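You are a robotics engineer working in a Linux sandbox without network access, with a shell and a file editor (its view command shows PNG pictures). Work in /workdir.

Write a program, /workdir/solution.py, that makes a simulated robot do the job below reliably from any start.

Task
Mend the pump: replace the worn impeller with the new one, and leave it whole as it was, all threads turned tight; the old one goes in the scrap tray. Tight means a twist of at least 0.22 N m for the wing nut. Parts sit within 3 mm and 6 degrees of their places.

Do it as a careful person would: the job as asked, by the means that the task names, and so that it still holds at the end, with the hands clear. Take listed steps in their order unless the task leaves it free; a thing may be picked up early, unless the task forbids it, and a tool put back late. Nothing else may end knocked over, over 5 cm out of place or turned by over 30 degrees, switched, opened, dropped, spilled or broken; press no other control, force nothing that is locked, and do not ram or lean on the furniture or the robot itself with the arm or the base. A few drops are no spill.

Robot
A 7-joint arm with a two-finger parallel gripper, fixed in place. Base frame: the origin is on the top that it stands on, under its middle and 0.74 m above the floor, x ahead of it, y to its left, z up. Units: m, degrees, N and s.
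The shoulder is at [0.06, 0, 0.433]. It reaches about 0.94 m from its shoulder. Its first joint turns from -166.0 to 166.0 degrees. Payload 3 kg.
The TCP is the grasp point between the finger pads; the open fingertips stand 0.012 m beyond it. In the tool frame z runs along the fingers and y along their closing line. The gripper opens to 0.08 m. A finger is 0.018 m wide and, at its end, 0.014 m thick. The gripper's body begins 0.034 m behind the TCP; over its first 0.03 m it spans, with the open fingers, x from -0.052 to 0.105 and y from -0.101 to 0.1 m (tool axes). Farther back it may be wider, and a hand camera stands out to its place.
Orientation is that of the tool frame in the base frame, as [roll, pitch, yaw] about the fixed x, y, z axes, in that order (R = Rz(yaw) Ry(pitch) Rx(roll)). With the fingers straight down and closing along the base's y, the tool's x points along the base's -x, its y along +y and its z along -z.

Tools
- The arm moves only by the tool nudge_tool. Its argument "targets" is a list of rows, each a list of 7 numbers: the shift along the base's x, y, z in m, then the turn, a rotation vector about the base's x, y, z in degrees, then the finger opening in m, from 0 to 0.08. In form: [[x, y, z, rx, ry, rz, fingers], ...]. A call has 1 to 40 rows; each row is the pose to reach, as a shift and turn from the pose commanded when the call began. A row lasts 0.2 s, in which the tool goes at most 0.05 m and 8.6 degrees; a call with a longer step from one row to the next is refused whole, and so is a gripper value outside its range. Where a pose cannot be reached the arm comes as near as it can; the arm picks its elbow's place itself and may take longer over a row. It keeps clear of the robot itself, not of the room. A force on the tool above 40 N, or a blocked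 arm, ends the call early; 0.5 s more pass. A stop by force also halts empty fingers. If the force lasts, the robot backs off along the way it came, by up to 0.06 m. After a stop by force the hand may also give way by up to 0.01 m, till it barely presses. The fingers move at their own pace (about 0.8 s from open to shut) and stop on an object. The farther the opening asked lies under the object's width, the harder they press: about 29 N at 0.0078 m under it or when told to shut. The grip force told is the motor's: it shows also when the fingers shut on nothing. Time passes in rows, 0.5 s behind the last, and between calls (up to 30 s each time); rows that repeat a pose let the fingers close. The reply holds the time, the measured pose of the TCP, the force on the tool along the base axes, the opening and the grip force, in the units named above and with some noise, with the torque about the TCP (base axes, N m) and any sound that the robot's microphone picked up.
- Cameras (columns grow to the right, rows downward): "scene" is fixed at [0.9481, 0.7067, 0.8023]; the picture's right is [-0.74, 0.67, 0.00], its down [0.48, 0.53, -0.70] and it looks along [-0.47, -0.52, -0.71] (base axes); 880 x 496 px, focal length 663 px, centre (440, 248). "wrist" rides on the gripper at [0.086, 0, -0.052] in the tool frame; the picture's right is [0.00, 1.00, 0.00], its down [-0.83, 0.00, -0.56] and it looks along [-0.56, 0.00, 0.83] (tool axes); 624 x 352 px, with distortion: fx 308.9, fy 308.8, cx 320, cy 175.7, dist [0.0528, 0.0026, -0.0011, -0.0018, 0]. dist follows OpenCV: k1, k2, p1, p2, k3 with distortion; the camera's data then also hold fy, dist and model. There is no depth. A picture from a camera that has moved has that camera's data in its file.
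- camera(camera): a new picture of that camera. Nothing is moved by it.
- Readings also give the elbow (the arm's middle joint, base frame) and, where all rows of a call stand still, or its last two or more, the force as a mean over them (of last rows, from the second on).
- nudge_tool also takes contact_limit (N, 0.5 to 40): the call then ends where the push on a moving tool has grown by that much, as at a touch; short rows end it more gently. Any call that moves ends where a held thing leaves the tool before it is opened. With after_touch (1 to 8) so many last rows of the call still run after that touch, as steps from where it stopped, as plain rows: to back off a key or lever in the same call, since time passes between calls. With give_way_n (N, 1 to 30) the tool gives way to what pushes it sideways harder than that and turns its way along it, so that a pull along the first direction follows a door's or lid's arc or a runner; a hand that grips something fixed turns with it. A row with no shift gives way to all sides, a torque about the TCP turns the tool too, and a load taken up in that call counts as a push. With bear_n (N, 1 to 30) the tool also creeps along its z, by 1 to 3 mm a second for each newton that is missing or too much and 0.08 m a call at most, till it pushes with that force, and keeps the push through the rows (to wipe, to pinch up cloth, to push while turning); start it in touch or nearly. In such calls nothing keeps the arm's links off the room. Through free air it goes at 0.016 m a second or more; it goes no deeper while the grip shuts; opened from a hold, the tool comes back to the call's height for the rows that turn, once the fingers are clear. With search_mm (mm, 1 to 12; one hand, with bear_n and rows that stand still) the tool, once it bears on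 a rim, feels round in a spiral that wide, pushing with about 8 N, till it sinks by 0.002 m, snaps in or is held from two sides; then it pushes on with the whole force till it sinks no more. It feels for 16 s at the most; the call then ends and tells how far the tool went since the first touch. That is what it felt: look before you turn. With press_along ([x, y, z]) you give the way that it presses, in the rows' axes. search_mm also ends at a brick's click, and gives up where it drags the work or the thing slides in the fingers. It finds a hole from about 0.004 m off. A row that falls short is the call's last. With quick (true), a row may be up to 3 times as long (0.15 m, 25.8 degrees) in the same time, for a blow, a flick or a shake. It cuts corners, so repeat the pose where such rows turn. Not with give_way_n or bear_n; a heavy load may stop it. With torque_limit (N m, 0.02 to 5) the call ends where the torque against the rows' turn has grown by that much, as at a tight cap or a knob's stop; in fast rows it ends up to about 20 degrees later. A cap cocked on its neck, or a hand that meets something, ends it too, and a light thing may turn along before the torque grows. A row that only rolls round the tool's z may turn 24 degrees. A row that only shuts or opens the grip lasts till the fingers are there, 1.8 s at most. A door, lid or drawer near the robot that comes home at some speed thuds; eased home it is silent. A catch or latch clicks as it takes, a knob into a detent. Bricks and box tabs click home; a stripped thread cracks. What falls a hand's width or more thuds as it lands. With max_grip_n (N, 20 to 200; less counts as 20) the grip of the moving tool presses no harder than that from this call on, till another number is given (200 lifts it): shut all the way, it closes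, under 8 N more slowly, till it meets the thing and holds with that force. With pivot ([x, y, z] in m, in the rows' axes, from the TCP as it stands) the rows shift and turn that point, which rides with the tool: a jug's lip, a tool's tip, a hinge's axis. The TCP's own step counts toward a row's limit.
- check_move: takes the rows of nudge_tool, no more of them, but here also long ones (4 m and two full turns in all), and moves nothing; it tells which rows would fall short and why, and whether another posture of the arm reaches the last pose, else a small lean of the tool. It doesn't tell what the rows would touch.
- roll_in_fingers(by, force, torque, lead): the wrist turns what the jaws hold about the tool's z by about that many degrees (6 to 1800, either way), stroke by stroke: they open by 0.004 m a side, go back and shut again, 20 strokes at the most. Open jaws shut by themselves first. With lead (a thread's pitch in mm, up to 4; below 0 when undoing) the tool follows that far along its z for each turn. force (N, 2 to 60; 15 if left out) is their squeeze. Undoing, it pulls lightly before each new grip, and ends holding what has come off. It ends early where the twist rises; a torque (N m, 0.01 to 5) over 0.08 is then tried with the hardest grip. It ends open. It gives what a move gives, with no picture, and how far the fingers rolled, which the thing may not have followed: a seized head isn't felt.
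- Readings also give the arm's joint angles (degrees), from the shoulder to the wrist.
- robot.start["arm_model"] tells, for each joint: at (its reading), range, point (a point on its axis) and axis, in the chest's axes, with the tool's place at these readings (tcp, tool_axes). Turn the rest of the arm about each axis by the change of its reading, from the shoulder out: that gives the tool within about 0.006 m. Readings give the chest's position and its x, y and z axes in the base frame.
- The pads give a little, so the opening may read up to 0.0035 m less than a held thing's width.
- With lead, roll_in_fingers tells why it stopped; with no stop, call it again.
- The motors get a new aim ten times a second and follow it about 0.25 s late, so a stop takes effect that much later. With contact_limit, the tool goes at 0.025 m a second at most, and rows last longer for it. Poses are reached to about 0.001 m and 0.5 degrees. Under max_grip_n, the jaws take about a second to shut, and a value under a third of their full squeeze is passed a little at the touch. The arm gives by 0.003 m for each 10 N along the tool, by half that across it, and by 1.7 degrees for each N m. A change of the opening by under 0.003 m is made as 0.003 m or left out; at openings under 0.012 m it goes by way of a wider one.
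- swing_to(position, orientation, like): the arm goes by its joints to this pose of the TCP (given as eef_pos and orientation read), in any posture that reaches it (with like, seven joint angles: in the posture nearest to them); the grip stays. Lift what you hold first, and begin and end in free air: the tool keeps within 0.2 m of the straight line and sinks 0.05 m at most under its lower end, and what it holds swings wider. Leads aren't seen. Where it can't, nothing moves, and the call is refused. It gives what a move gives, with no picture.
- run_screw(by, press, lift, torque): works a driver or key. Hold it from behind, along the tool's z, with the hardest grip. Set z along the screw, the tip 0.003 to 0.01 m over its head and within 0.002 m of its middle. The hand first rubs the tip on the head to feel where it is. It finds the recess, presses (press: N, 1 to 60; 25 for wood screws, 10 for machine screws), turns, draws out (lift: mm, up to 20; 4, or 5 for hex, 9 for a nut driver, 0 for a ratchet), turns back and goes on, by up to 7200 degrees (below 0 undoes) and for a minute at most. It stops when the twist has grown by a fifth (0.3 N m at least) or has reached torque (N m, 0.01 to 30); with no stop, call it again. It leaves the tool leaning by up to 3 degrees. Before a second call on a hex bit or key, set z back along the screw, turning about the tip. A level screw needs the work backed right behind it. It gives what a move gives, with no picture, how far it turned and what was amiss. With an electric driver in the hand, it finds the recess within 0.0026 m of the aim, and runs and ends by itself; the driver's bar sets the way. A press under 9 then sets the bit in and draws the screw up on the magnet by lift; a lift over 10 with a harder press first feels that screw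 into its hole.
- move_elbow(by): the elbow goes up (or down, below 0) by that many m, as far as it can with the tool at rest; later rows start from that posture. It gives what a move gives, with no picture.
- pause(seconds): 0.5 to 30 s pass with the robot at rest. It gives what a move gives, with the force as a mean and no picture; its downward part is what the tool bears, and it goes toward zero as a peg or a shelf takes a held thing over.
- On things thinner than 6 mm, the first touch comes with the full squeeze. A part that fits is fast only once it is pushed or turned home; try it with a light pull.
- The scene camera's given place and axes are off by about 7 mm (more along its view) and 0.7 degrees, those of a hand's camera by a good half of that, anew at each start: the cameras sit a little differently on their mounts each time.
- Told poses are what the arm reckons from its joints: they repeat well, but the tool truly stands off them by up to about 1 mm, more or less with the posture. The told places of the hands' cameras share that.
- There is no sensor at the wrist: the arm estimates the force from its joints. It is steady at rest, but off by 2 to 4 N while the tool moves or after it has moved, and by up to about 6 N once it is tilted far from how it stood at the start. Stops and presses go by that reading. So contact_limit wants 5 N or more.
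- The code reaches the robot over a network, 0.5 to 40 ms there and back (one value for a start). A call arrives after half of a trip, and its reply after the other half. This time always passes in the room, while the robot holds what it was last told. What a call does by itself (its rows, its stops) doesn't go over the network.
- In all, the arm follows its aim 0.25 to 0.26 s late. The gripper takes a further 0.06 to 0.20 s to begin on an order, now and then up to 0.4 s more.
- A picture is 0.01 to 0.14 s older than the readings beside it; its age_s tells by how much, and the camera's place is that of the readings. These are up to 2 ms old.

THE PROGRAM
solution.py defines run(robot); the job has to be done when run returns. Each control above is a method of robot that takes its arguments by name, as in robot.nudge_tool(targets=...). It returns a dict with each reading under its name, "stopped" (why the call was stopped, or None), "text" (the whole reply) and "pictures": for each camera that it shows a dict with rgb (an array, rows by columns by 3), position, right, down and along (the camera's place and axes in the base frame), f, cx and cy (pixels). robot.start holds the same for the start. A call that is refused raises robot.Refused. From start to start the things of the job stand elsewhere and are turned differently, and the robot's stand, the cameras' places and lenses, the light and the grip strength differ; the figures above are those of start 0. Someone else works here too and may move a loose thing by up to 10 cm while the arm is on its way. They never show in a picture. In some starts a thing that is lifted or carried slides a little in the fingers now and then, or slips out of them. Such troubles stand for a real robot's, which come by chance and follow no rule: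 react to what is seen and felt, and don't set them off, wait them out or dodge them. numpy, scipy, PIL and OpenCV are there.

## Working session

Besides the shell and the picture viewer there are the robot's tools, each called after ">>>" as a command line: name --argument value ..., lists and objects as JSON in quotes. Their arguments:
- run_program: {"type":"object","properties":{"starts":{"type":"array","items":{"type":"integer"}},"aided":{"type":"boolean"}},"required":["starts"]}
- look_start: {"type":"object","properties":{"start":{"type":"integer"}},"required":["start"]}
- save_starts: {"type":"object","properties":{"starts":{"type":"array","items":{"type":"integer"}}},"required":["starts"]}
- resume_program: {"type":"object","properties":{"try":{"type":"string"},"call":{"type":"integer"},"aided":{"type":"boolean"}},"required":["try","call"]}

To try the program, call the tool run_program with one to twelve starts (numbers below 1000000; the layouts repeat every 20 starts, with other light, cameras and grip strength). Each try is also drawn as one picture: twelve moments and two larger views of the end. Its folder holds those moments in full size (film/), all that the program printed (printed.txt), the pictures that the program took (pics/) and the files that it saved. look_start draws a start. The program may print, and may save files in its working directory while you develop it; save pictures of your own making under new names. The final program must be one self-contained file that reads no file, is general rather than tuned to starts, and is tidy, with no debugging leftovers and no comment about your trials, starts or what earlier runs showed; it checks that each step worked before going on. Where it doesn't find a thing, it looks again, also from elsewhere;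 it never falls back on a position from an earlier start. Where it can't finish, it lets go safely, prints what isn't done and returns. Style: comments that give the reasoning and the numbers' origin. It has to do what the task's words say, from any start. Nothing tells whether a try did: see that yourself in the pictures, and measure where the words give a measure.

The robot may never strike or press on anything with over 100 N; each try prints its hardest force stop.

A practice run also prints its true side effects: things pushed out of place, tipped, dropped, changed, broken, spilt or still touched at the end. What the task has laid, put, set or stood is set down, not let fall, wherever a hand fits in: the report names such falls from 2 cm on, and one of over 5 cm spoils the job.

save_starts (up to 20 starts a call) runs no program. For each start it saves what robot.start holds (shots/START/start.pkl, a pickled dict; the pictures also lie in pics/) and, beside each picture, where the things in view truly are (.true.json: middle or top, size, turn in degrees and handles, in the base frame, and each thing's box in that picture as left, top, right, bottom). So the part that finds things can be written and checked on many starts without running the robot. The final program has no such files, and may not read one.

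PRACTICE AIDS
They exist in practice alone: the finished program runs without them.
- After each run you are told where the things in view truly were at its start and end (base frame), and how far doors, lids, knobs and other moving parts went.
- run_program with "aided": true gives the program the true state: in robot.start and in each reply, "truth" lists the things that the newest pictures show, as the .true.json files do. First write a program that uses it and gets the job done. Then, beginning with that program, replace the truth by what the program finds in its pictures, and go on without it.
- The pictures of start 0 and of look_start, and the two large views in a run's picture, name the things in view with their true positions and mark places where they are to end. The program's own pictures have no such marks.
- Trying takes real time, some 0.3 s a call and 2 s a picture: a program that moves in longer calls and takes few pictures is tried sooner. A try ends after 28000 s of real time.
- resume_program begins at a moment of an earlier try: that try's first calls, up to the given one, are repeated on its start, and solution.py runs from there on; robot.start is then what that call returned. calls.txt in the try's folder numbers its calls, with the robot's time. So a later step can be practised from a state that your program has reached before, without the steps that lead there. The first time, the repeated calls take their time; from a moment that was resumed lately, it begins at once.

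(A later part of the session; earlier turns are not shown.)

```bash
cd /workdir/dev && wc -l p*_*.py hooks.py && cat p1_motion.py p2_room.py
```

```text
  314 p1_motion.py
   62 p2_room.py
  298 p3_sight.py
   63 p4_parts.py
  300 p5_bench.py
  231 p6_hands.py
  372 p7_job.py
   72 hooks.py
 1712 total
from functools import cached_property, partial

import numpy as np
import cv2
from scipy.optimize import least_squares, minimize
from scipy.spatial.transform import Rotation as Rot

UP = np.array([0.0, 0.0, 1.0])


class Trouble(Exception):
    """A step did not work and cannot be put right."""


class Lost(Trouble):
    """A part has slipped out of the fingers, or does not stand where it was put."""


def wrap(angle, period=360.0):
    return (angle + period / 2) % period - period / 2


def heading(angle):
    return np.array([np.cos(np.radians(angle)), np.sin(np.radians(angle)), 0.0])


def angle_of(v):
    return float(np.degrees(np.arctan2(v[1], v[0])))


def spin(angle):
    return Rot.from_euler("z", angle, degrees=True).as_matrix()


def at_height(p, z):
    return np.array([p[0], p[1], z])


def flat_distance(p, q):
    return float(np.hypot(p[0] - q[0], p[1] - q[1]))


class Pose:
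    """A place p and axes R."""

    def __init__(self, p, R=np.eye(3)):
        self.p, self.R = np.array(p, float), np.array(R, float)

    def __call__(self, points):
        return np.asarray(points, float) @ self.R.T + self.p

    def __matmul__(self, other):
        return Pose(self(other.p), self.R @ other.R)

    def inverse(self):
        return Pose(-self.R.T @ self.p, self.R.T)

    def moved(self, shift=(0, 0, 0), turn=(0, 0, 0)):
        """Shifted, and turned about its own origin by a rotation vector in degrees."""
        return Pose(self.p + shift, Rot.from_rotvec(turn, degrees=True).as_matrix() @ self.R)

    @property
    def yaw(self):
        return angle_of(self.R[:, 0])

    @property
    def tilt(self):
        return float(np.degrees(np.arccos(np.clip(self.R[2, 2], -1, 1))))


# ---------------------------------------------------------------- the arm

SHOULDER = np.array([0.06, 0.0, 0.433])
CAMERA_IN_TOOL = np.array([0.086, 0.0, -0.052])
VIEW_IN_TOOL = np.array([-0.56, 0.0, 0.83])
FINGERTIP = 0.012          # the fingertips stand this far beyond the TCP
STIFFNESS = 3300.0         # N/m along the tool: it gives 0.003 m for each 10 N
TRAVEL_Z = 0.16            # what hangs 0.03 under the TCP still clears the nuts' top at 0.118


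def hand(p, yaw, lean=0.0):
    """Tool pose with the fingers down and the hand camera looking along the heading `yaw`.

    The jaws close across that heading. A lean tips the hand about the closing
    line toward the heading, which raises the camera."""
    return Pose(p, spin(yaw) @ Rot.from_euler("y", lean, degrees=True).as_matrix() @ np.diag([-1.0, 1.0, -1.0]))


def view(target, distance, yaw, lean=0.0):
    """Tool pose from which the hand camera looks at a point from this distance."""
    R = hand(target, yaw, lean).R
    return Pose(target - R @ (CAMERA_IN_TOOL + distance * VIEW_IN_TOOL), R)


def hand_yaw(pose):
    return angle_of(pose.R[:, 1]) - 90.0


def hand_lean(pose):
    return float(np.degrees(np.arctan2(pose.R[2, 0], -pose.R[2, 2])))


def bearing(p):
    return angle_of(np.asarray(p) - SHOULDER)


def wrist_turn(pose):
    """The hand's yaw against the arm's plane. The last joint allows -119 to 209, middle 45."""
    return wrap(hand_yaw(pose) - bearing(pose.p) - 45.0) + 45.0


class Kinematics:
    """The arm's chain, from robot.start["arm_model"]."""

    def __init__(self, start):
        model, chest = start["arm_model"], np.array(start["chest position"])
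        self.zero, self.range = np.array(model["at"]), np.array(model["range"])
        self.points = np.array(model["point"]) + chest
        self.axes = np.array(model["axis"]) / np.linalg.norm(model["axis"], axis=1)[:, None]
        self.tool = Pose(np.array(model["tcp"]) + chest, Rot.from_matrix(np.array(model["tool_axes"]).T).as_matrix())

    def forward(self, joints):
        turns = Rot.from_rotvec(self.axes * (joints - self.zero)[:, None], degrees=True).as_matrix()
        link, points, axes = Pose(np.zeros(3)), [], []
        for point, axis, R in zip(self.points, self.axes, turns):
            points.append(link(point))
            axes.append(link.R @ axis)
            link = link @ Pose(point - R @ point, R)
        return link @ self.tool, np.array(points), np.array(axes)

    def upright(self, pose):
        """Joint angles for a pose with the elbow up and the wrist unflipped, or None."""
        joints = np.array([bearing(pose.p), 30.0, 0.0, 130.0, 0.0, 20.0, -wrist_turn(pose)])
        weight = np.array([1, 1, 0.3, 1, 0.3, 1, 1])   # the two twisting joints move least
        for _ in range(40):
            tool, points, axes = self.forward(joints)
            error = np.r_[pose.p - tool.p, 0.3 * Rot.from_matrix(pose.R @ tool.R.T).as_rotvec()]
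            if np.linalg.norm(error) < 3e-4:
                inside = np.all((joints > self.range[:, 0] + 3) & (joints < self.range[:, 1] - 3))
                return joints if inside else None
            J = np.vstack([np.cross(axes, tool.p - points).T, 0.3 * axes.T]) * weight
            step = np.degrees(weight * (J.T @ np.linalg.solve(J @ J.T + 1e-5 * np.eye(6), error)))
            joints = joints + step * min(1.0, 15.0 / np.abs(step).max())
        return None

    def reaches(self, pose):
        """Under about -5 degrees at the sixth joint the arm takes to a flipped wrist, and can't reach out again."""
        joints = self.upright(pose)
        return joints is not None and joints[5] > -5 and joints[3] > 35


class Arm:
    """Moves of the tool, and its latest readings."""

    def __init__(self, robot):
        self.robot, self.reply = robot, robot.start
        self.kinematics = Kinematics(robot.start)
        self.opening = 0.08
        self.carrying = False
        # Rows count from the commanded pose. The measured one lies some 0.0003 m off it, anew with each move,
        # which is much against the fits' play; so the commanded pose is reckoned along.
        self.aim = self.pose

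    @property
    def pose(self):
        return Pose(self.p, Rot.from_euler("xyz", self.reply["orientation"], degrees=True).as_matrix())

    @property
    def p(self):
        return np.array(self.reply["eef_pos"])

    @property
    def yaw(self):
        return hand_yaw(self.pose)

    @property
    def width(self):
        return self.reply["width"]

    @property
    def twist(self):
        return self.reply["torque"][2]

    def send(self, rows, **options):
        """Run these rows. Returns why they were stopped, or None."""
        rows = np.array(rows, float)
        self.reply = self.robot.nudge_tool(targets=rows.tolist(), **options)
        stopped, shift, turn = self.reply["stopped"], rows[-1, :3], rows[-1, 3:6]
        if stopped and "contact_limit" in options:   # it stays on the rows' line
            share = (self.p - self.aim.p) @ shift / (shift @ shift + 1e-12)
            self.aim = self.aim.moved(share * shift, share * turn)
        else:
            self.aim = self.pose if stopped or "bear_n" in options else self.aim.moved(shift, turn)
        if self.carrying and (self.width < 0.0015 or "left the tool" in (stopped or "")):
            self.carrying = False
            raise Lost("the part slipped out of the fingers")
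        return stopped

    def shift(self, by=(0, 0, 0), turn=0.0, step=0.02, turn_step=8.0, rest=0, **options):
        """Shift, and roll about the vertical, from the commanded pose."""
        by = np.array(by, float)
        n = max(1, int(np.ceil(max(np.linalg.norm(by) / step, abs(turn) / turn_step) - 1e-9)))
        n = min(n, 40 - rest)
        rows = [[*(by * k / n), 0, 0, turn * k / n, self.opening] for k in range(1, n + 1)]
        return self.send(rows + rows[-1:] * rest, **options)

    def roll(self, turn, pitch=0.0, step=23.0, **options):
        """Roll the upright tool, following a thread's pitch. Only a true roll is allowed such long rows."""
        try:
            return self.shift(UP * pitch * turn / 360, turn, turn_step=step, rest=1, **options)
        except self.robot.Refused:
            return self.shift(UP * pitch * turn / 360, turn, rest=1, **options)

    def jaws(self, opening):
        self.opening, self.carrying = opening, False
        for _ in range(3):   # a finger's first touch on a fixed thing may count as a force stop
            if not self.shift(max_grip_n=200):
                break

    def miss(self, goal):
        """How far the tool is from a pose, in m; a degree counts as a millimetre."""
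        here = self.pose
        return max(np.linalg.norm(goal.p - here.p), np.degrees(Rot.from_matrix(goal.R @ here.R.T).magnitude()) / 1000)

    def follow(self, path, rest=1, **options):
        """Go through these poses, which lie a row's step apart at most."""
        for first in range(0, len(path), 38):
            rows = [[*(q.p - self.aim.p), *Rot.from_matrix(q.R @ self.aim.R.T).as_rotvec(degrees=True), self.opening]
                    for q in path[first:first + 38]]
            if self.send(rows + rows[-1:] * rest, **options):
                return self.reply["stopped"]
            if not options:   # in free air the readings slowly trim the reckoning, and at once if the arm fell short
                here, share = self.pose, 1.0 if self.miss(self.aim) > 0.003 else 0.15
                turn = Rot.from_matrix(here.R @ self.aim.R.T).as_rotvec(degrees=True)
                self.aim = self.aim.moved(share * (here.p - self.aim.p), share * turn)
        return None

    def line(self, goal, step=0.03, **options):
        """Straight to a pose by the shortest turn."""
        shift, turn = goal.p - self.aim.p, Rot.from_matrix(goal.R @ self.aim.R.T).as_rotvec(degrees=True)
        n = max(1, int(np.ceil(max(np.linalg.norm(shift) / step, np.linalg.norm(turn) / 8.0))))
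        return self.follow([self.aim.moved(shift * k / n, turn * k / n) for k in range(1, n + 1)], **options)

    def at_height(self, z):
        return Pose(at_height(self.aim.p, z), self.aim.R)

    def rise(self, z):
        if self.p[2] < z - 0.004 and self.line(self.at_height(z), rest=0):
            raise Trouble("the hand was stopped on its way up")

    def arc(self, goal, z):
        """Rows at the height z round the shoulder to above a pose. The hand turns as its last joint allows,
        and upright if it turns far: a lean toward the forearm's line would flip the wrist."""
        ends = np.array([[bearing(q.p), flat_distance(q.p, SHOULDER), max(z, q.p[2]), wrist_turn(q), hand_lean(q)]
                         for q in (self.aim, goal)])
        if abs(ends[1, 3] - ends[0, 3]) > 45 and np.abs(ends[:, 4]).max() > 2:
            ends = ends[[0, 0, 1, 1]]
            ends[1:3, 1], ends[1:3, 4] = np.clip(ends[1:3, 1], 0.4, 0.72), 0
        path = []
        for first, change in zip(ends, np.diff(ends, axis=0)):
            length = np.linalg.norm([np.radians(change[0]) * ends[:, 1].max(), change[1], change[2]])
            n = max(1, int(np.ceil(max(length / 0.035, np.hypot(change[0] + change[3], change[4]) / 7.5))))
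            path += [hand(at_height(SHOULDER + r * heading(b), height), b + turn, lean)
                     for b, r, height, turn, lean in first + np.outer(np.arange(1, n + 1) / n, change)]
        return path

    def unflip(self):
        """Wind a flipped wrist back, high over the bench: the fifth joint first, with the sixth kept bent."""
        self.rise(0.3)
        now, out = np.array(self.reply["joint angles"]), bearing(self.p)
        goal = self.kinematics.upright(hand(at_height(SHOULDER + 0.45 * heading(out), 0.35), out + 45))
        between = np.r_[goal[:5], -25, goal[6]]
        offset = self.kinematics.forward(now)[0].inverse() @ self.aim
        self.follow([self.kinematics.forward(joints)[0] @ offset
                     for joints in (*np.linspace(now, between, 70), *np.linspace(between, goal, 16))])

    def travel(self, goal, z):
        """Up to the height z, across, and straight down to a pose in free air."""
        self.rise(z)
        for _ in range(3):
            path = self.arc(goal, z)
            stopped = self.follow(path, rest=0)
            # Near the base the elbow drifts sideways, and in the end that flips the wrist.
            if abs(self.reply["joint angles"][4]) > 35:
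                self.reply = self.robot.move_elbow(by=0.2)
            if abs(self.reply["joint angles"][4]) > 110 and not stopped:
                self.unflip()
            elif stopped or self.miss(path[-1]) < 0.005:
                break
        if stopped or self.line(goal) or self.miss(goal) > 0.006:
            raise Trouble("the arm did not get to its place")

    def feel_to(self, goal, step=0.003):
        """Slowly to a pose. False where a touch ends the way; as the force reading jitters, it has to come twice."""
        for _ in range(4):
            before = self.p
            if not self.line(goal, step, contact_limit=7):
                return True
            if np.linalg.norm(self.p - before) < 0.0015:
                break
        return False

    def lower(self, z, step=0.002):
        """Straight down till the tool touches, to the height z at most. True if it touched."""
        return not self.feel_to(self.at_height(z), step)

    def press(self, force):
        """From a touch, push down with about this force till the tool sinks no more, and ease off."""
        for _ in range(8):
            z = self.p[2]
            self.shift(UP * (z - force / STIFFNESS - self.aim.p[2]), step=0.002, rest=1)
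            if z - self.p[2] < 0.0005:
                break
        self.shift(UP * (self.p[2] - self.aim.p[2]), rest=1)


# ---------------------------------------------------------------- room for the hand

def block_points(x, y, z, gap=0.012):
    """Points on the skin of a box."""
    axes = [np.linspace(lo, hi, max(2, int(np.ceil((hi - lo) / gap)) + 1)) for lo, hi in (x, y, z)]
    grid = np.stack(np.meshgrid(*axes, indexing="ij"), -1)
    skin = np.ones(grid.shape[:3], bool)
    skin[1:-1, 1:-1, 1:-1] = False
    return grid[skin]


# The hand in tool axes. Its outer bounds are given; the split into boxes is read off the scene pictures.
HAND_POINTS = np.vstack([
    block_points((-0.022, 0.022), (-0.101, 0.101), (-0.060, -0.034)),         # body
    block_points((-0.032, 0.032), (-0.101, 0.101), (-0.105, -0.060)),
    block_points((-0.052, -0.022), (-0.020, 0.020), (-0.090, -0.034)),        # box on its back
    block_points((0.066, 0.107), (-0.018, 0.018), (-0.080, -0.034)),          # camera
    block_points((0.032, 0.085), (-0.010, 0.010), (-0.115, -0.070)),          # its stalk
    block_points((-0.050, 0.050), (-0.060, 0.060), (-0.200, -0.105), 0.025),  # wrist
    block_points((-0.065, 0.065), (-0.065, 0.065), (-0.340, -0.200), 0.035)])


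def finger_points(opening):
    """A finger is 0.018 wide, 0.014 thick at its end and about twice that at its root."""
    return np.array([[x, side * (opening / 2 + share * thick), z]
                     for z, thick in ((0.012, 0.014), (0.002, 0.014), (-0.010, 0.017), (-0.022, 0.023), (-0.034, 0.028))
                     for side in (-1, 1) for share in (0, 0.5, 1) for x in (-0.009, 0, 0.009)])


def box(pose, x, y, z):
    """Distance function of a box with these bounds in the axes of a pose."""
    bounds, back = np.array([x, y, z]), pose.inverse()

    def distance(points):
        beyond = np.abs(back(points) - bounds.mean(1)) - (bounds[:, 1] - bounds[:, 0]) / 2
        return np.linalg.norm(np.maximum(beyond, 0), axis=-1) + np.minimum(beyond.max(-1), 0)
    return distance


def column(foot, radius, top):
    """Distance function of an upright cylinder."""
    def distance(points):
        beyond = np.stack([np.hypot(points[..., 0] - foot[0], points[..., 1] - foot[1]) - radius,
                           points[..., 2] - top], -1)
        return np.linalg.norm(np.maximum(beyond, 0), axis=-1) + np.minimum(beyond.max(-1), 0)
    return distance


def clearance(points, obstacles):
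    return min(float(distance(points).min()) for distance in obstacles)


# The plate that the robot is bolted to, measured in the scene pictures.
STAND = box(Pose(np.zeros(3)), (-0.21, 0.145), (-0.14, 0.22), (0.0, 0.105))


def room(pose, opening, obstacles):
    """The gap between the hand at this pose and the nearest obstacle, or between its body and the bench."""
    body = pose(HAND_POINTS)
    return min(clearance(np.vstack([body, pose(finger_points(opening))]), obstacles), body[:, 2].min())
```

```bash
cd /workdir/dev && cat p3_sight.py p4_parts.py
```

```text
# ---------------------------------------------------------------- seeing

class Picture:
    """A picture with its camera. Colours are kept as log ratios, which shade doesn't change."""

    def __init__(self, data, mount=None, white=None):
        self.rgb = data["rgb"]
        self.told = Pose(data["position"], Rot.from_matrix(np.c_[data["right"], data["down"], data["along"]]).as_matrix())
        self.camera = self.told @ mount if mount else self.told
        self.lens = np.array([[data["f"], 0, data["cx"]], [0, data.get("fy", data["f"]), data["cy"]], [0, 0, 1.0]])
        self.dist = np.array(data.get("dist", np.zeros(5)), float)
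        self.size = np.array(self.rgb.shape[1::-1])
        self.likeness = {}   # by shape
        # The offset keeps the grain in deep shadow from looking like colour.
        logs = np.log(cv2.GaussianBlur(self.rgb.astype(np.float32), (0, 0), 0.7) + 4)
        self.logs, ratios = logs, logs[..., ::2] - logs[..., 1:2]
        self.white = self.grey_of(ratios) if white is None else white
        self.red, self.blue = np.moveaxis(ratios - self.white, -1, 0)
        # Polished metal that mirrors a lamp has no colour left. The sensor's white is 240.
        dim = min(1.3 * np.median(self.rgb[..., 1]), 215)
        self.glare = np.clip((np.exp(logs[..., 1]) - dim) / (235 - dim), 0, 1).astype(np.float32)

    @staticmethod
    def grey_of(ratios):
        """The colour cast: the commonest colour near neutral, which is the bench's."""
        ratios, grey = ratios[::4, ::4].reshape(-1, 2), np.zeros(2, np.float32)
        for reach in (0.35, 0.2, 0.12, 0.08):
            near = np.linalg.norm(ratios - grey, axis=1) < reach
            grey = np.median(ratios[near], axis=0) if near.any() else grey
        return grey

    @cached_property
    def grain(self):
        """The direction of the edges as (cos, sin) of its doubled angle, fading out where there is no edge."""
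        across, down = cv2.Sobel(self.logs, -1, 1, 0) / 8, cv2.Sobel(self.logs, -1, 0, 1) / 8
        xx, yy, xy = (across * across).mean(-1), (down * down).mean(-1), (across * down).mean(-1)
        return cv2.GaussianBlur(np.dstack([xx - yy, 2 * xy]) / (xx + yy + 0.03 ** 2)[..., None], (0, 0), 0.8)

    def project(self, points, camera=None):
        camera = camera or self.camera
        local = (np.asarray(points, float) - camera.p) @ camera.R
        depth = np.maximum(local[..., 2], 0.01)
        x, y = local[..., 0] / depth, local[..., 1] / depth
        k1, k2, p1, p2, k3 = self.dist
        r2 = np.minimum(x * x + y * y, 4.0)
        radial = 1 + r2 * (k1 + r2 * (k2 + r2 * k3))
        x, y = x * radial + 2 * p1 * x * y + p2 * (r2 + 2 * x * x), y * radial + p1 * (r2 + 2 * y * y) + 2 * p2 * x * y
        return np.stack([x, y], -1) * np.diag(self.lens)[:2] + self.lens[:2, 2]

    def rays(self, pixels):
        flat = cv2.undistortPoints(np.asarray(pixels, float).reshape(-1, 1, 2), self.lens, self.dist)[:, 0]
        return np.c_[flat, np.ones(len(flat))] @ self.camera.R.T

    def on_level(self, pixel, z):
        ray = self.rays(pixel)[0]
        return self.camera.p + ray * (z - self.camera.p[2]) / ray[2]

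    def shows(self, pixels, margin=2):
        return np.all((pixels >= margin) & (pixels < self.size - margin), axis=-1)


def sample(image, pixels):
    pixels = pixels.astype(np.float32)
    return cv2.remap(image, pixels[..., 0], pixels[..., 1], cv2.INTER_LINEAR, borderMode=cv2.BORDER_REPLICATE)


def squares(middle, reach, cell):
    """The middles of the level squares that cover a circle."""
    count = np.ceil(reach / cell - 0.5)
    steps = np.arange(-count, count + 1) * cell
    return [middle + [x, y, 0] for x in steps for y in steps if np.hypot(x, y) < reach + cell]


def drum(radius, bottom, top, x=0.0, sides=24):
    ring = np.array([radius * heading(360.0 * k / sides) + [x, 0, 0] for k in range(sides)])
    return np.vstack([ring + UP * bottom, ring + UP * top])


def plate(corners, thickness):
    """An upright plate with these (x, z) corners."""
    return np.array([[x, side * thickness / 2, z] for x, z in corners for side in (-1, 1)])


def star(count, *pieces):
    return [piece @ spin(360.0 * k / count).T for k in range(count) for piece in pieces]


class Shape:
    """A thing's outside as convex pieces about the middle of its foot, and its colour.

    `hue` weighs the red and blue log ratios so that grey gives 0 and the thing about 1 or more; a grey one has none.
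    `tilts` are the turns about its x axis at which it comes to rest when it is dropped."""

    def __init__(self, pieces, period, hue, tilts=(0,), shiny=False):
        self.pieces, self.period, self.hue, self.tilts, self.shiny = pieces, period, hue, tilts, shiny
        self.corners = np.vstack(pieces)
        self.radius, self.height = np.hypot(*self.corners[:, :2].T).max(), self.corners[:, 2].max()

    def middle(self, pose):
        return pose(UP * self.height / 2)

    def resting(self, place, yaw, tilt):
        """The pose with its middle over a place and its lowest corner at that place's height."""
        pose = Pose(np.zeros(3), spin(yaw) @ Rot.from_euler("x", tilt, degrees=True).as_matrix())
        return pose.moved(place - at_height(self.middle(pose), pose(self.corners)[:, 2].min()))

    def likeness(self, picture):
        if self not in picture.likeness:
            colour = self.hue[0] * picture.red + self.hue[1] * picture.blue if self.hue else np.ones_like(picture.red)
            picture.likeness[self] = np.clip(colour + self.shiny * picture.glare, 0, 1.2)
        return picture.likeness[self]

    def hulls(self, picture, pose):
        """Each piece's outline in the picture, as corners of the shape and as pixels."""
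        for piece in self.pieces:
            pixels = picture.project(pose(piece))
            order = cv2.convexHull(pixels.astype(np.float32), returnPoints=False)[:, 0]
            yield piece[order], pixels[order]

    def outline(self, picture, pose):
        """Points of the shape along its outline, 2 pixels apart, and the outward directions there."""
        points, pixels, normals, owner, walls = [], [], [], [], []
        for k, (corners, hull) in enumerate(self.hulls(picture, pose)):
            sides = np.roll(hull, -1, 0) - hull
            length = np.linalg.norm(sides, axis=1) + 1e-9
            outward = np.c_[sides[:, 1], -sides[:, 0]] / length[:, None]
            way = np.r_[0, np.cumsum(length)]
            stops = np.arange(0, way[-1], max(2.0, way[-1] / 300))
            side = np.searchsorted(way, stops, "right") - 1
            share = ((stops - way[side]) / length[side])[:, None]
            points.append(corners[side] + share * (np.roll(corners, -1, 0) - corners)[side])
            pixels.append(hull[side] + share * sides[side])
            normals.append(outward[side])
            owner.append(np.full(len(side), k))
            walls.append((outward, np.sum(outward * hull, 1)))
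        points, pixels, normals, owner = map(np.concatenate, (points, pixels, normals, owner))
        free = picture.shows(pixels, 4)
        for k, (outward, offset) in enumerate(walls):
            free &= (owner == k) | (((pixels + 2 * normals) @ outward.T - offset).max(1) > 1.0)
        return points[free], normals[free]

    def edges(self, picture, pose, reach):
        """Outline points, their directions, the pixels where the colour ends, and the share that has such an end."""
        points, normals = self.outline(picture, pose)
        if len(points) < 8:
            return points[:0], normals[:0], normals[:0], 0.0
        pixels = picture.project(pose(points))
        along = np.arange(-reach - 2, reach + 2.1, 0.25)
        profile = sample(self.likeness(picture), pixels[:, None] + along[:, None] * normals[:, None])
        total = np.cumsum(profile, axis=1) - profile / 2
        drop = (2 * total[:, 8:-8] - total[:, :-16] - total[:, 16:]) / 8   # from 2 pixels inside to 2 outside
        at = np.argmax(drop, axis=1)
        good = (drop.max(1) > 0.2) & (at > 0) & (at < drop.shape[1] - 1)
        found = pixels + along[at + 8, None] * normals
        return points[good], normals[good], found[good], good.mean()

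    def slide(self, picture, pose, reach):
        """Slide the shape's silhouette over the picture by up to `reach` m. Returns the best match and its pose."""
        hulls = [hull for _, hull in self.hulls(picture, pose)]
        middle = self.middle(pose)
        scale = picture.lens[0, 0] / np.linalg.norm(middle - picture.camera.p)
        rim, window = int(3 + 0.2 * self.radius * scale), int(2 + reach * scale)
        low = np.floor(np.vstack(hulls).min(0)).astype(int) - rim
        size = np.ceil(np.vstack(hulls).max(0)).astype(int) + rim - low
        if size.max() > picture.size[0]:
            return 0.0, pose
        silhouette = np.zeros(size[::-1], np.uint8)
        for hull in hulls:
            cv2.fillConvexPoly(silhouette, np.round((hull - low) * 16).astype(np.int32), 255, cv2.LINE_AA, 4)
        silhouette = cv2.GaussianBlur(silhouette.astype(np.float32) / 255, (0, 0), 1.0)
        silhouette -= silhouette.mean()
        patch = cv2.warpAffine(self.likeness(picture), np.c_[np.eye(2), window - low], tuple(size + 2 * window))
        # Correlation, with a floor under the spread so that faint stains don't count.
        mean, square = (cv2.blur(image, tuple(size), anchor=(0, 0))[:2 * window + 1, :2 * window + 1]
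                        for image in (patch, patch * patch))
        spread = np.sqrt(np.maximum(square - mean * mean, 0) + 0.05 * silhouette.var())
        match = cv2.matchTemplate(patch, silhouette, cv2.TM_CCORR) / (silhouette.size * silhouette.std() * spread)
        _, score, _, at = cv2.minMaxLoc(match)
        moved = picture.on_level(picture.project(middle) + np.array(at) - window, middle[2])
        return score, pose.moved(moved - middle)

    def coloured(self, picture, place, cell):
        """Whether the shape's colour shows in the square of this size about a place."""
        steps = np.linspace(-0.6 * cell, 0.6 * cell, int(cell / 0.002))
        pixels = picture.project(place + np.array([[[x, y, self.height / 2] for x in steps] for y in steps]))
        return np.sum((sample(self.likeness(picture), pixels) > 0.5) & picture.shows(pixels)) >= 4

    def yaws(self, tilt=0):
        """Turns to try: from one to the next the rim moves by about 0.004 m."""
        period = 360 if tilt % 180 else self.period
        return np.arange(0, period, np.clip(0.25 / self.radius, 6, 15)) if period else [0.0]

    def search(self, picture, near, reach, z=0.0):
        """Where the shape may stand at the height z within `reach` of a place: (match, pose), best first."""
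        cell, found = max(self.radius, 0.03), []
        for place in squares(at_height(near, z), reach, cell):
            if self.coloured(picture, place, cell):
                score, pose = max((self.slide(picture, Pose(place, spin(yaw)), 0.7 * cell) for yaw in self.yaws()),
                                  key=lambda hit: hit[0])
                if score > 0.4 and flat_distance(pose.p, near) < reach:
                    found.append((score, pose))
        best = []
        for score, pose in sorted(found, key=lambda hit: -hit[0]):
            if all(flat_distance(pose.p, other.p) > self.radius for _, other in best):
                best.append((score, pose))
        return best

    def fit(self, pictures, pose, play=(0.02, 0.02, 0, 0, 0, 30)):
        """Lay the outline on the colour's edges. `play` tells how far each of the three shifts (m) and
        turns (degrees) may be off. Returns the pose and the share of the outline that is borne out."""
        play = np.array(play, float) * [1, 1, 1, 1, 1, self.period > 0]
        start, x, free = pose, np.zeros(np.count_nonzero(play)), np.diag(play)[:, play > 0]

        def posed(x):
            return start.moved(*np.split(free @ x, 2))

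        for reach in (6, 4, 2, 2):
            seen = [(picture, self.edges(picture, posed(x), reach)) for picture in pictures]
            x = least_squares(lambda x: np.concatenate([misses(q, posed(x), e) for q, e in seen] + [x]),
                              x, loss="cauchy", f_scale=reach / 4, max_nfev=8).x
        return posed(x), float(np.mean([edges[3] for _, edges in seen]))

    def turned(self, pictures, pose):
        """The pose turned about its axis so that the outline crosses the most contrast, of whatever colour."""
        def contrast(picture, pose):
            points, normals = self.outline(picture, pose)
            pixels = picture.project(pose(points))[:, None] + np.arange(-2, 2.1)[:, None] * normals[:, None]
            profile = sample(picture.logs, pixels) if len(points) else np.zeros((1, 5, 3))
            return np.minimum(np.linalg.norm(profile[:, 2:] - profile[:, :-2], axis=-1).max(1), 0.5).mean()

        poses = [pose.moved(turn=UP * turn) for turn in np.arange(-self.period / 2, self.period / 2, 2.0)]
        return max(poses, key=lambda pose: sum(contrast(picture, pose) for picture in pictures))

    def agreement(self, pictures, pose, shifts=np.zeros((1, 3))):
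        """For each shift of the pose: the share of the outline that runs along edges with the shape's colour
        inside, whatever lies behind it. The two best pictures count, as it may be hidden in a third."""
        middle, shares = self.middle(pose), []
        for picture in pictures:
            points, normals = (values[::1 + len(values) // 200] for values in self.outline(picture, pose))
            if len(points) < 20:
                shares.append(np.zeros(len(shifts)))
                continue
            pixels = picture.project(pose(points)) + (picture.project(middle + shifts) - picture.project(middle))[:, None]
            (x, y), grain = normals.T, sample(picture.grain, pixels)
            inside = np.minimum(2 * sample(self.likeness(picture), pixels - 1.5 * normals), 1) * picture.shows(pixels)
            shares.append(np.mean(inside * (grain[..., 0] * (x * x - y * y) + grain[..., 1] * 2 * x * y), axis=1))
        return np.sort(shares, axis=0)[-2:].mean(0)

    def scan(self, pictures, place, cell, tilt):
        """The best agreement, and its pose, for the shape resting with this tilt in the square about a place."""
        steps = np.arange(-cell / 2, cell / 2 + 1e-4, 0.0017)
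        shifts = np.array([[x, y, 0] for x in steps for y in steps])
        poses = [self.resting(place, yaw, tilt) for yaw in self.yaws(tilt)]
        scores = np.array([self.agreement(pictures, pose, shifts) for pose in poses])
        turn, shift = np.unravel_index(np.argmax(scores), scores.shape)
        return scores.max(), poses[turn].moved(shifts[shift])

    def settle(self, pictures, pose):
        """The best agreement near a pose, and its pose: the thing may lean on something."""
        def posed(x):   # in m at the middle and at the rim
            turned = pose.moved(turn=np.degrees(x[3:] / self.radius))
            return turned.moved(self.middle(pose) - self.middle(turned) + x[:3])

        best = minimize(lambda x: -self.agreement(pictures, posed(x))[0], np.zeros(6), method="Nelder-Mead",
                        options={"initial_simplex": 0.004 * np.eye(7, 6, -1), "maxfev": 300})
        return -best.fun, posed(best.x)


def misses(picture, pose, edges, camera=None):
    """How many pixels the outline lies off the edges that were found for it."""
    points, normals, found, _ = edges
    return np.sum((picture.project(pose(points), camera) - found) * normals, axis=1)


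def calibrate(pictures, shape, pose):
    """Where the hand camera truly sits, and where the shape stands, from views of it from several sides.

    The camera's told place is off by some millimetres, most of all along its view, and half a degree."""
    play = np.array([0.003, 0.003, 0.006, 0.4, 0.4, 0.4, 0.01, 0.01, 3.0])

    def unpack(x):
        x = x * play
        return Pose(np.zeros(3)).moved(x[:3], x[3:6]), pose.moved([x[6], x[7], 0], [0, 0, x[8]])

    def errors(x):
        mount, placed = unpack(x)
        return np.concatenate([misses(q, placed, edges, q.told @ mount) for q, edges in seen] + [x])

    x = np.zeros(9)
    for reach in (14, 8, 4, 2, 2):
        mount, placed = unpack(x)
        for picture in pictures:
            picture.camera = picture.told @ mount
        seen = [(picture, shape.edges(picture, placed, reach)) for picture in pictures]
        x = least_squares(errors, x, loss="cauchy", f_scale=reach / 4, max_nfev=10).x
    return (*unpack(x), min(edges[3] for _, edges in seen))


# ---------------------------------------------------------------- the parts

STUD_CIRCLE = 0.056
BOARD_TOP = 0.018
YOKE = Shape(star(3, plate([(0, 0), (0, 0.007), (STUD_CIRCLE, 0), (STUD_CIRCLE, 0.007)], 0.0158),
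                          drum(0.0103, 0, 0.007, STUD_CIRCLE)) + [drum(0.0117, 0, 0.0235)], 120, (1.8, 1.8), (0, 180))
CUP = Shape([np.vstack([drum(0.029, 0, 0.030, sides=48), drum(0.027, 0, 0.032, sides=48)])], 0, (0.7, -1.2), (0, 90))
IMPELLER = Shape(star(6, plate([(0, 0), (0, 0.02), (0.021, 0), (0.021, 0.02)], 0.003),
                                      drum(0.0023, 0, 0.02, 0.0207, 8)) + [drum(0.0126, 0, 0.02)], 60, (-1.0, 1.2), (0, 90))
# The worn one is as grey as the bench; only the edges of its top face tell it.
WORN_IMPELLER = Shape([np.maximum(piece, [-1, -1, 0.0195]) for piece in IMPELLER.pieces] + [drum(0.001, 0, 0.02)], 60, None)
NUT = Shape(star(2, plate([(0.006, 0), (0.0137, 0.005), (0.017, 0.0123), (0.0154, 0.018), (0.0105, 0.0175),
                                       (0.006, 0.0085)], 0.0028)) + [drum(0.0076, 0, 0.0086)], 180, (-2.0, -2.3), (0, 90, 122, 180), shiny=True)
TRAY = Shape([np.vstack([drum(0.012, 0, 0.03, sides=12) + [x, y, 0] for x in (-0.063, 0.063) for y in (-0.043, 0.043)])],
             180, (-0.8, -1.3))
BOARD = Shape([np.array([[x, y, z] for x in (-0.1, 0.1) for y in (-0.07, 0.07) for z in (0, BOARD_TOP)])], 180, (1.5, -1.5))
STUD_ANGLES = (30.0, 150.0, 270.0)
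# Heights over the bench at which the parts' feet stand on the pump.
CUP_SEAT, IMPELLER_SEAT, YOKE_SEAT, NUT_SEAT = 0.060, 0.066, 0.093, 0.100
TRAY_FLOOR = 0.004


class Part:
    """A thing of the job, how the jaws take it, and where it is.

    They hold it `width` apart, come round it `opening` apart with the TCP `grip_z` over its foot,
    and hold it true when the hand's yaw against its own is one of `yaws`. It goes home under `push` (N)."""

    def __init__(self, name, shape, width=None, opening=None, grip_z=None, yaws=(), push=8):
        self.name, self.shape, self.push = name, shape, push
        self.width, self.opening, self.grip_z, self.yaws = width, opening, grip_z, yaws
        self.pose = None      # of its foot, where it stood last
        self.seat = None      # the same on the pump
        self.in_hand = None   # the same in tool axes, while it is held

    def grip(self, yaw, lean=0.0):
        return hand(self.pose(UP * self.grip_z), yaw, lean)

    @property
    def has_vanes(self):
        return self.shape in (IMPELLER, WORN_IMPELLER)

    def solids(self):
        p, shape = self.pose.p, self.shape
        if shape is TRAY:
            return [box(self.pose @ Pose(np.zeros(3), spin(angle)), (half - 0.004, half), (-across, across), (0, 0.03))
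                    for angle, half, across in ((0, 0.075, 0.055), (90, 0.055, 0.075), (180, 0.075, 0.055), (270, 0.055, 0.075))]
        if shape is YOKE:
            return [box(self.pose @ Pose(np.zeros(3), spin(angle)), (0, shape.radius), (-0.01, 0.01), (0, 0.008))
                    for angle in (0, 120, 240)] + [column(p, 0.012, p[2] + shape.height)]
        return [column(p, shape.radius, p[2] + shape.height)]


def wing_nut(name):
    """Held by two flats of its eight-sided hub, with the fingertips 0.002 over its foot."""
    return Part(name, NUT, 0.0141, 0.042, 0.014, (-22.5, 22.5, 157.5, 202.5))


def impeller(name, shape, opening):
    """Held by the tips of two opposite vanes. It may be a push fit on the shaft."""
    return Part(name, shape, 0.0449, opening, 0.017, range(30, 360, 60), push=25)
```

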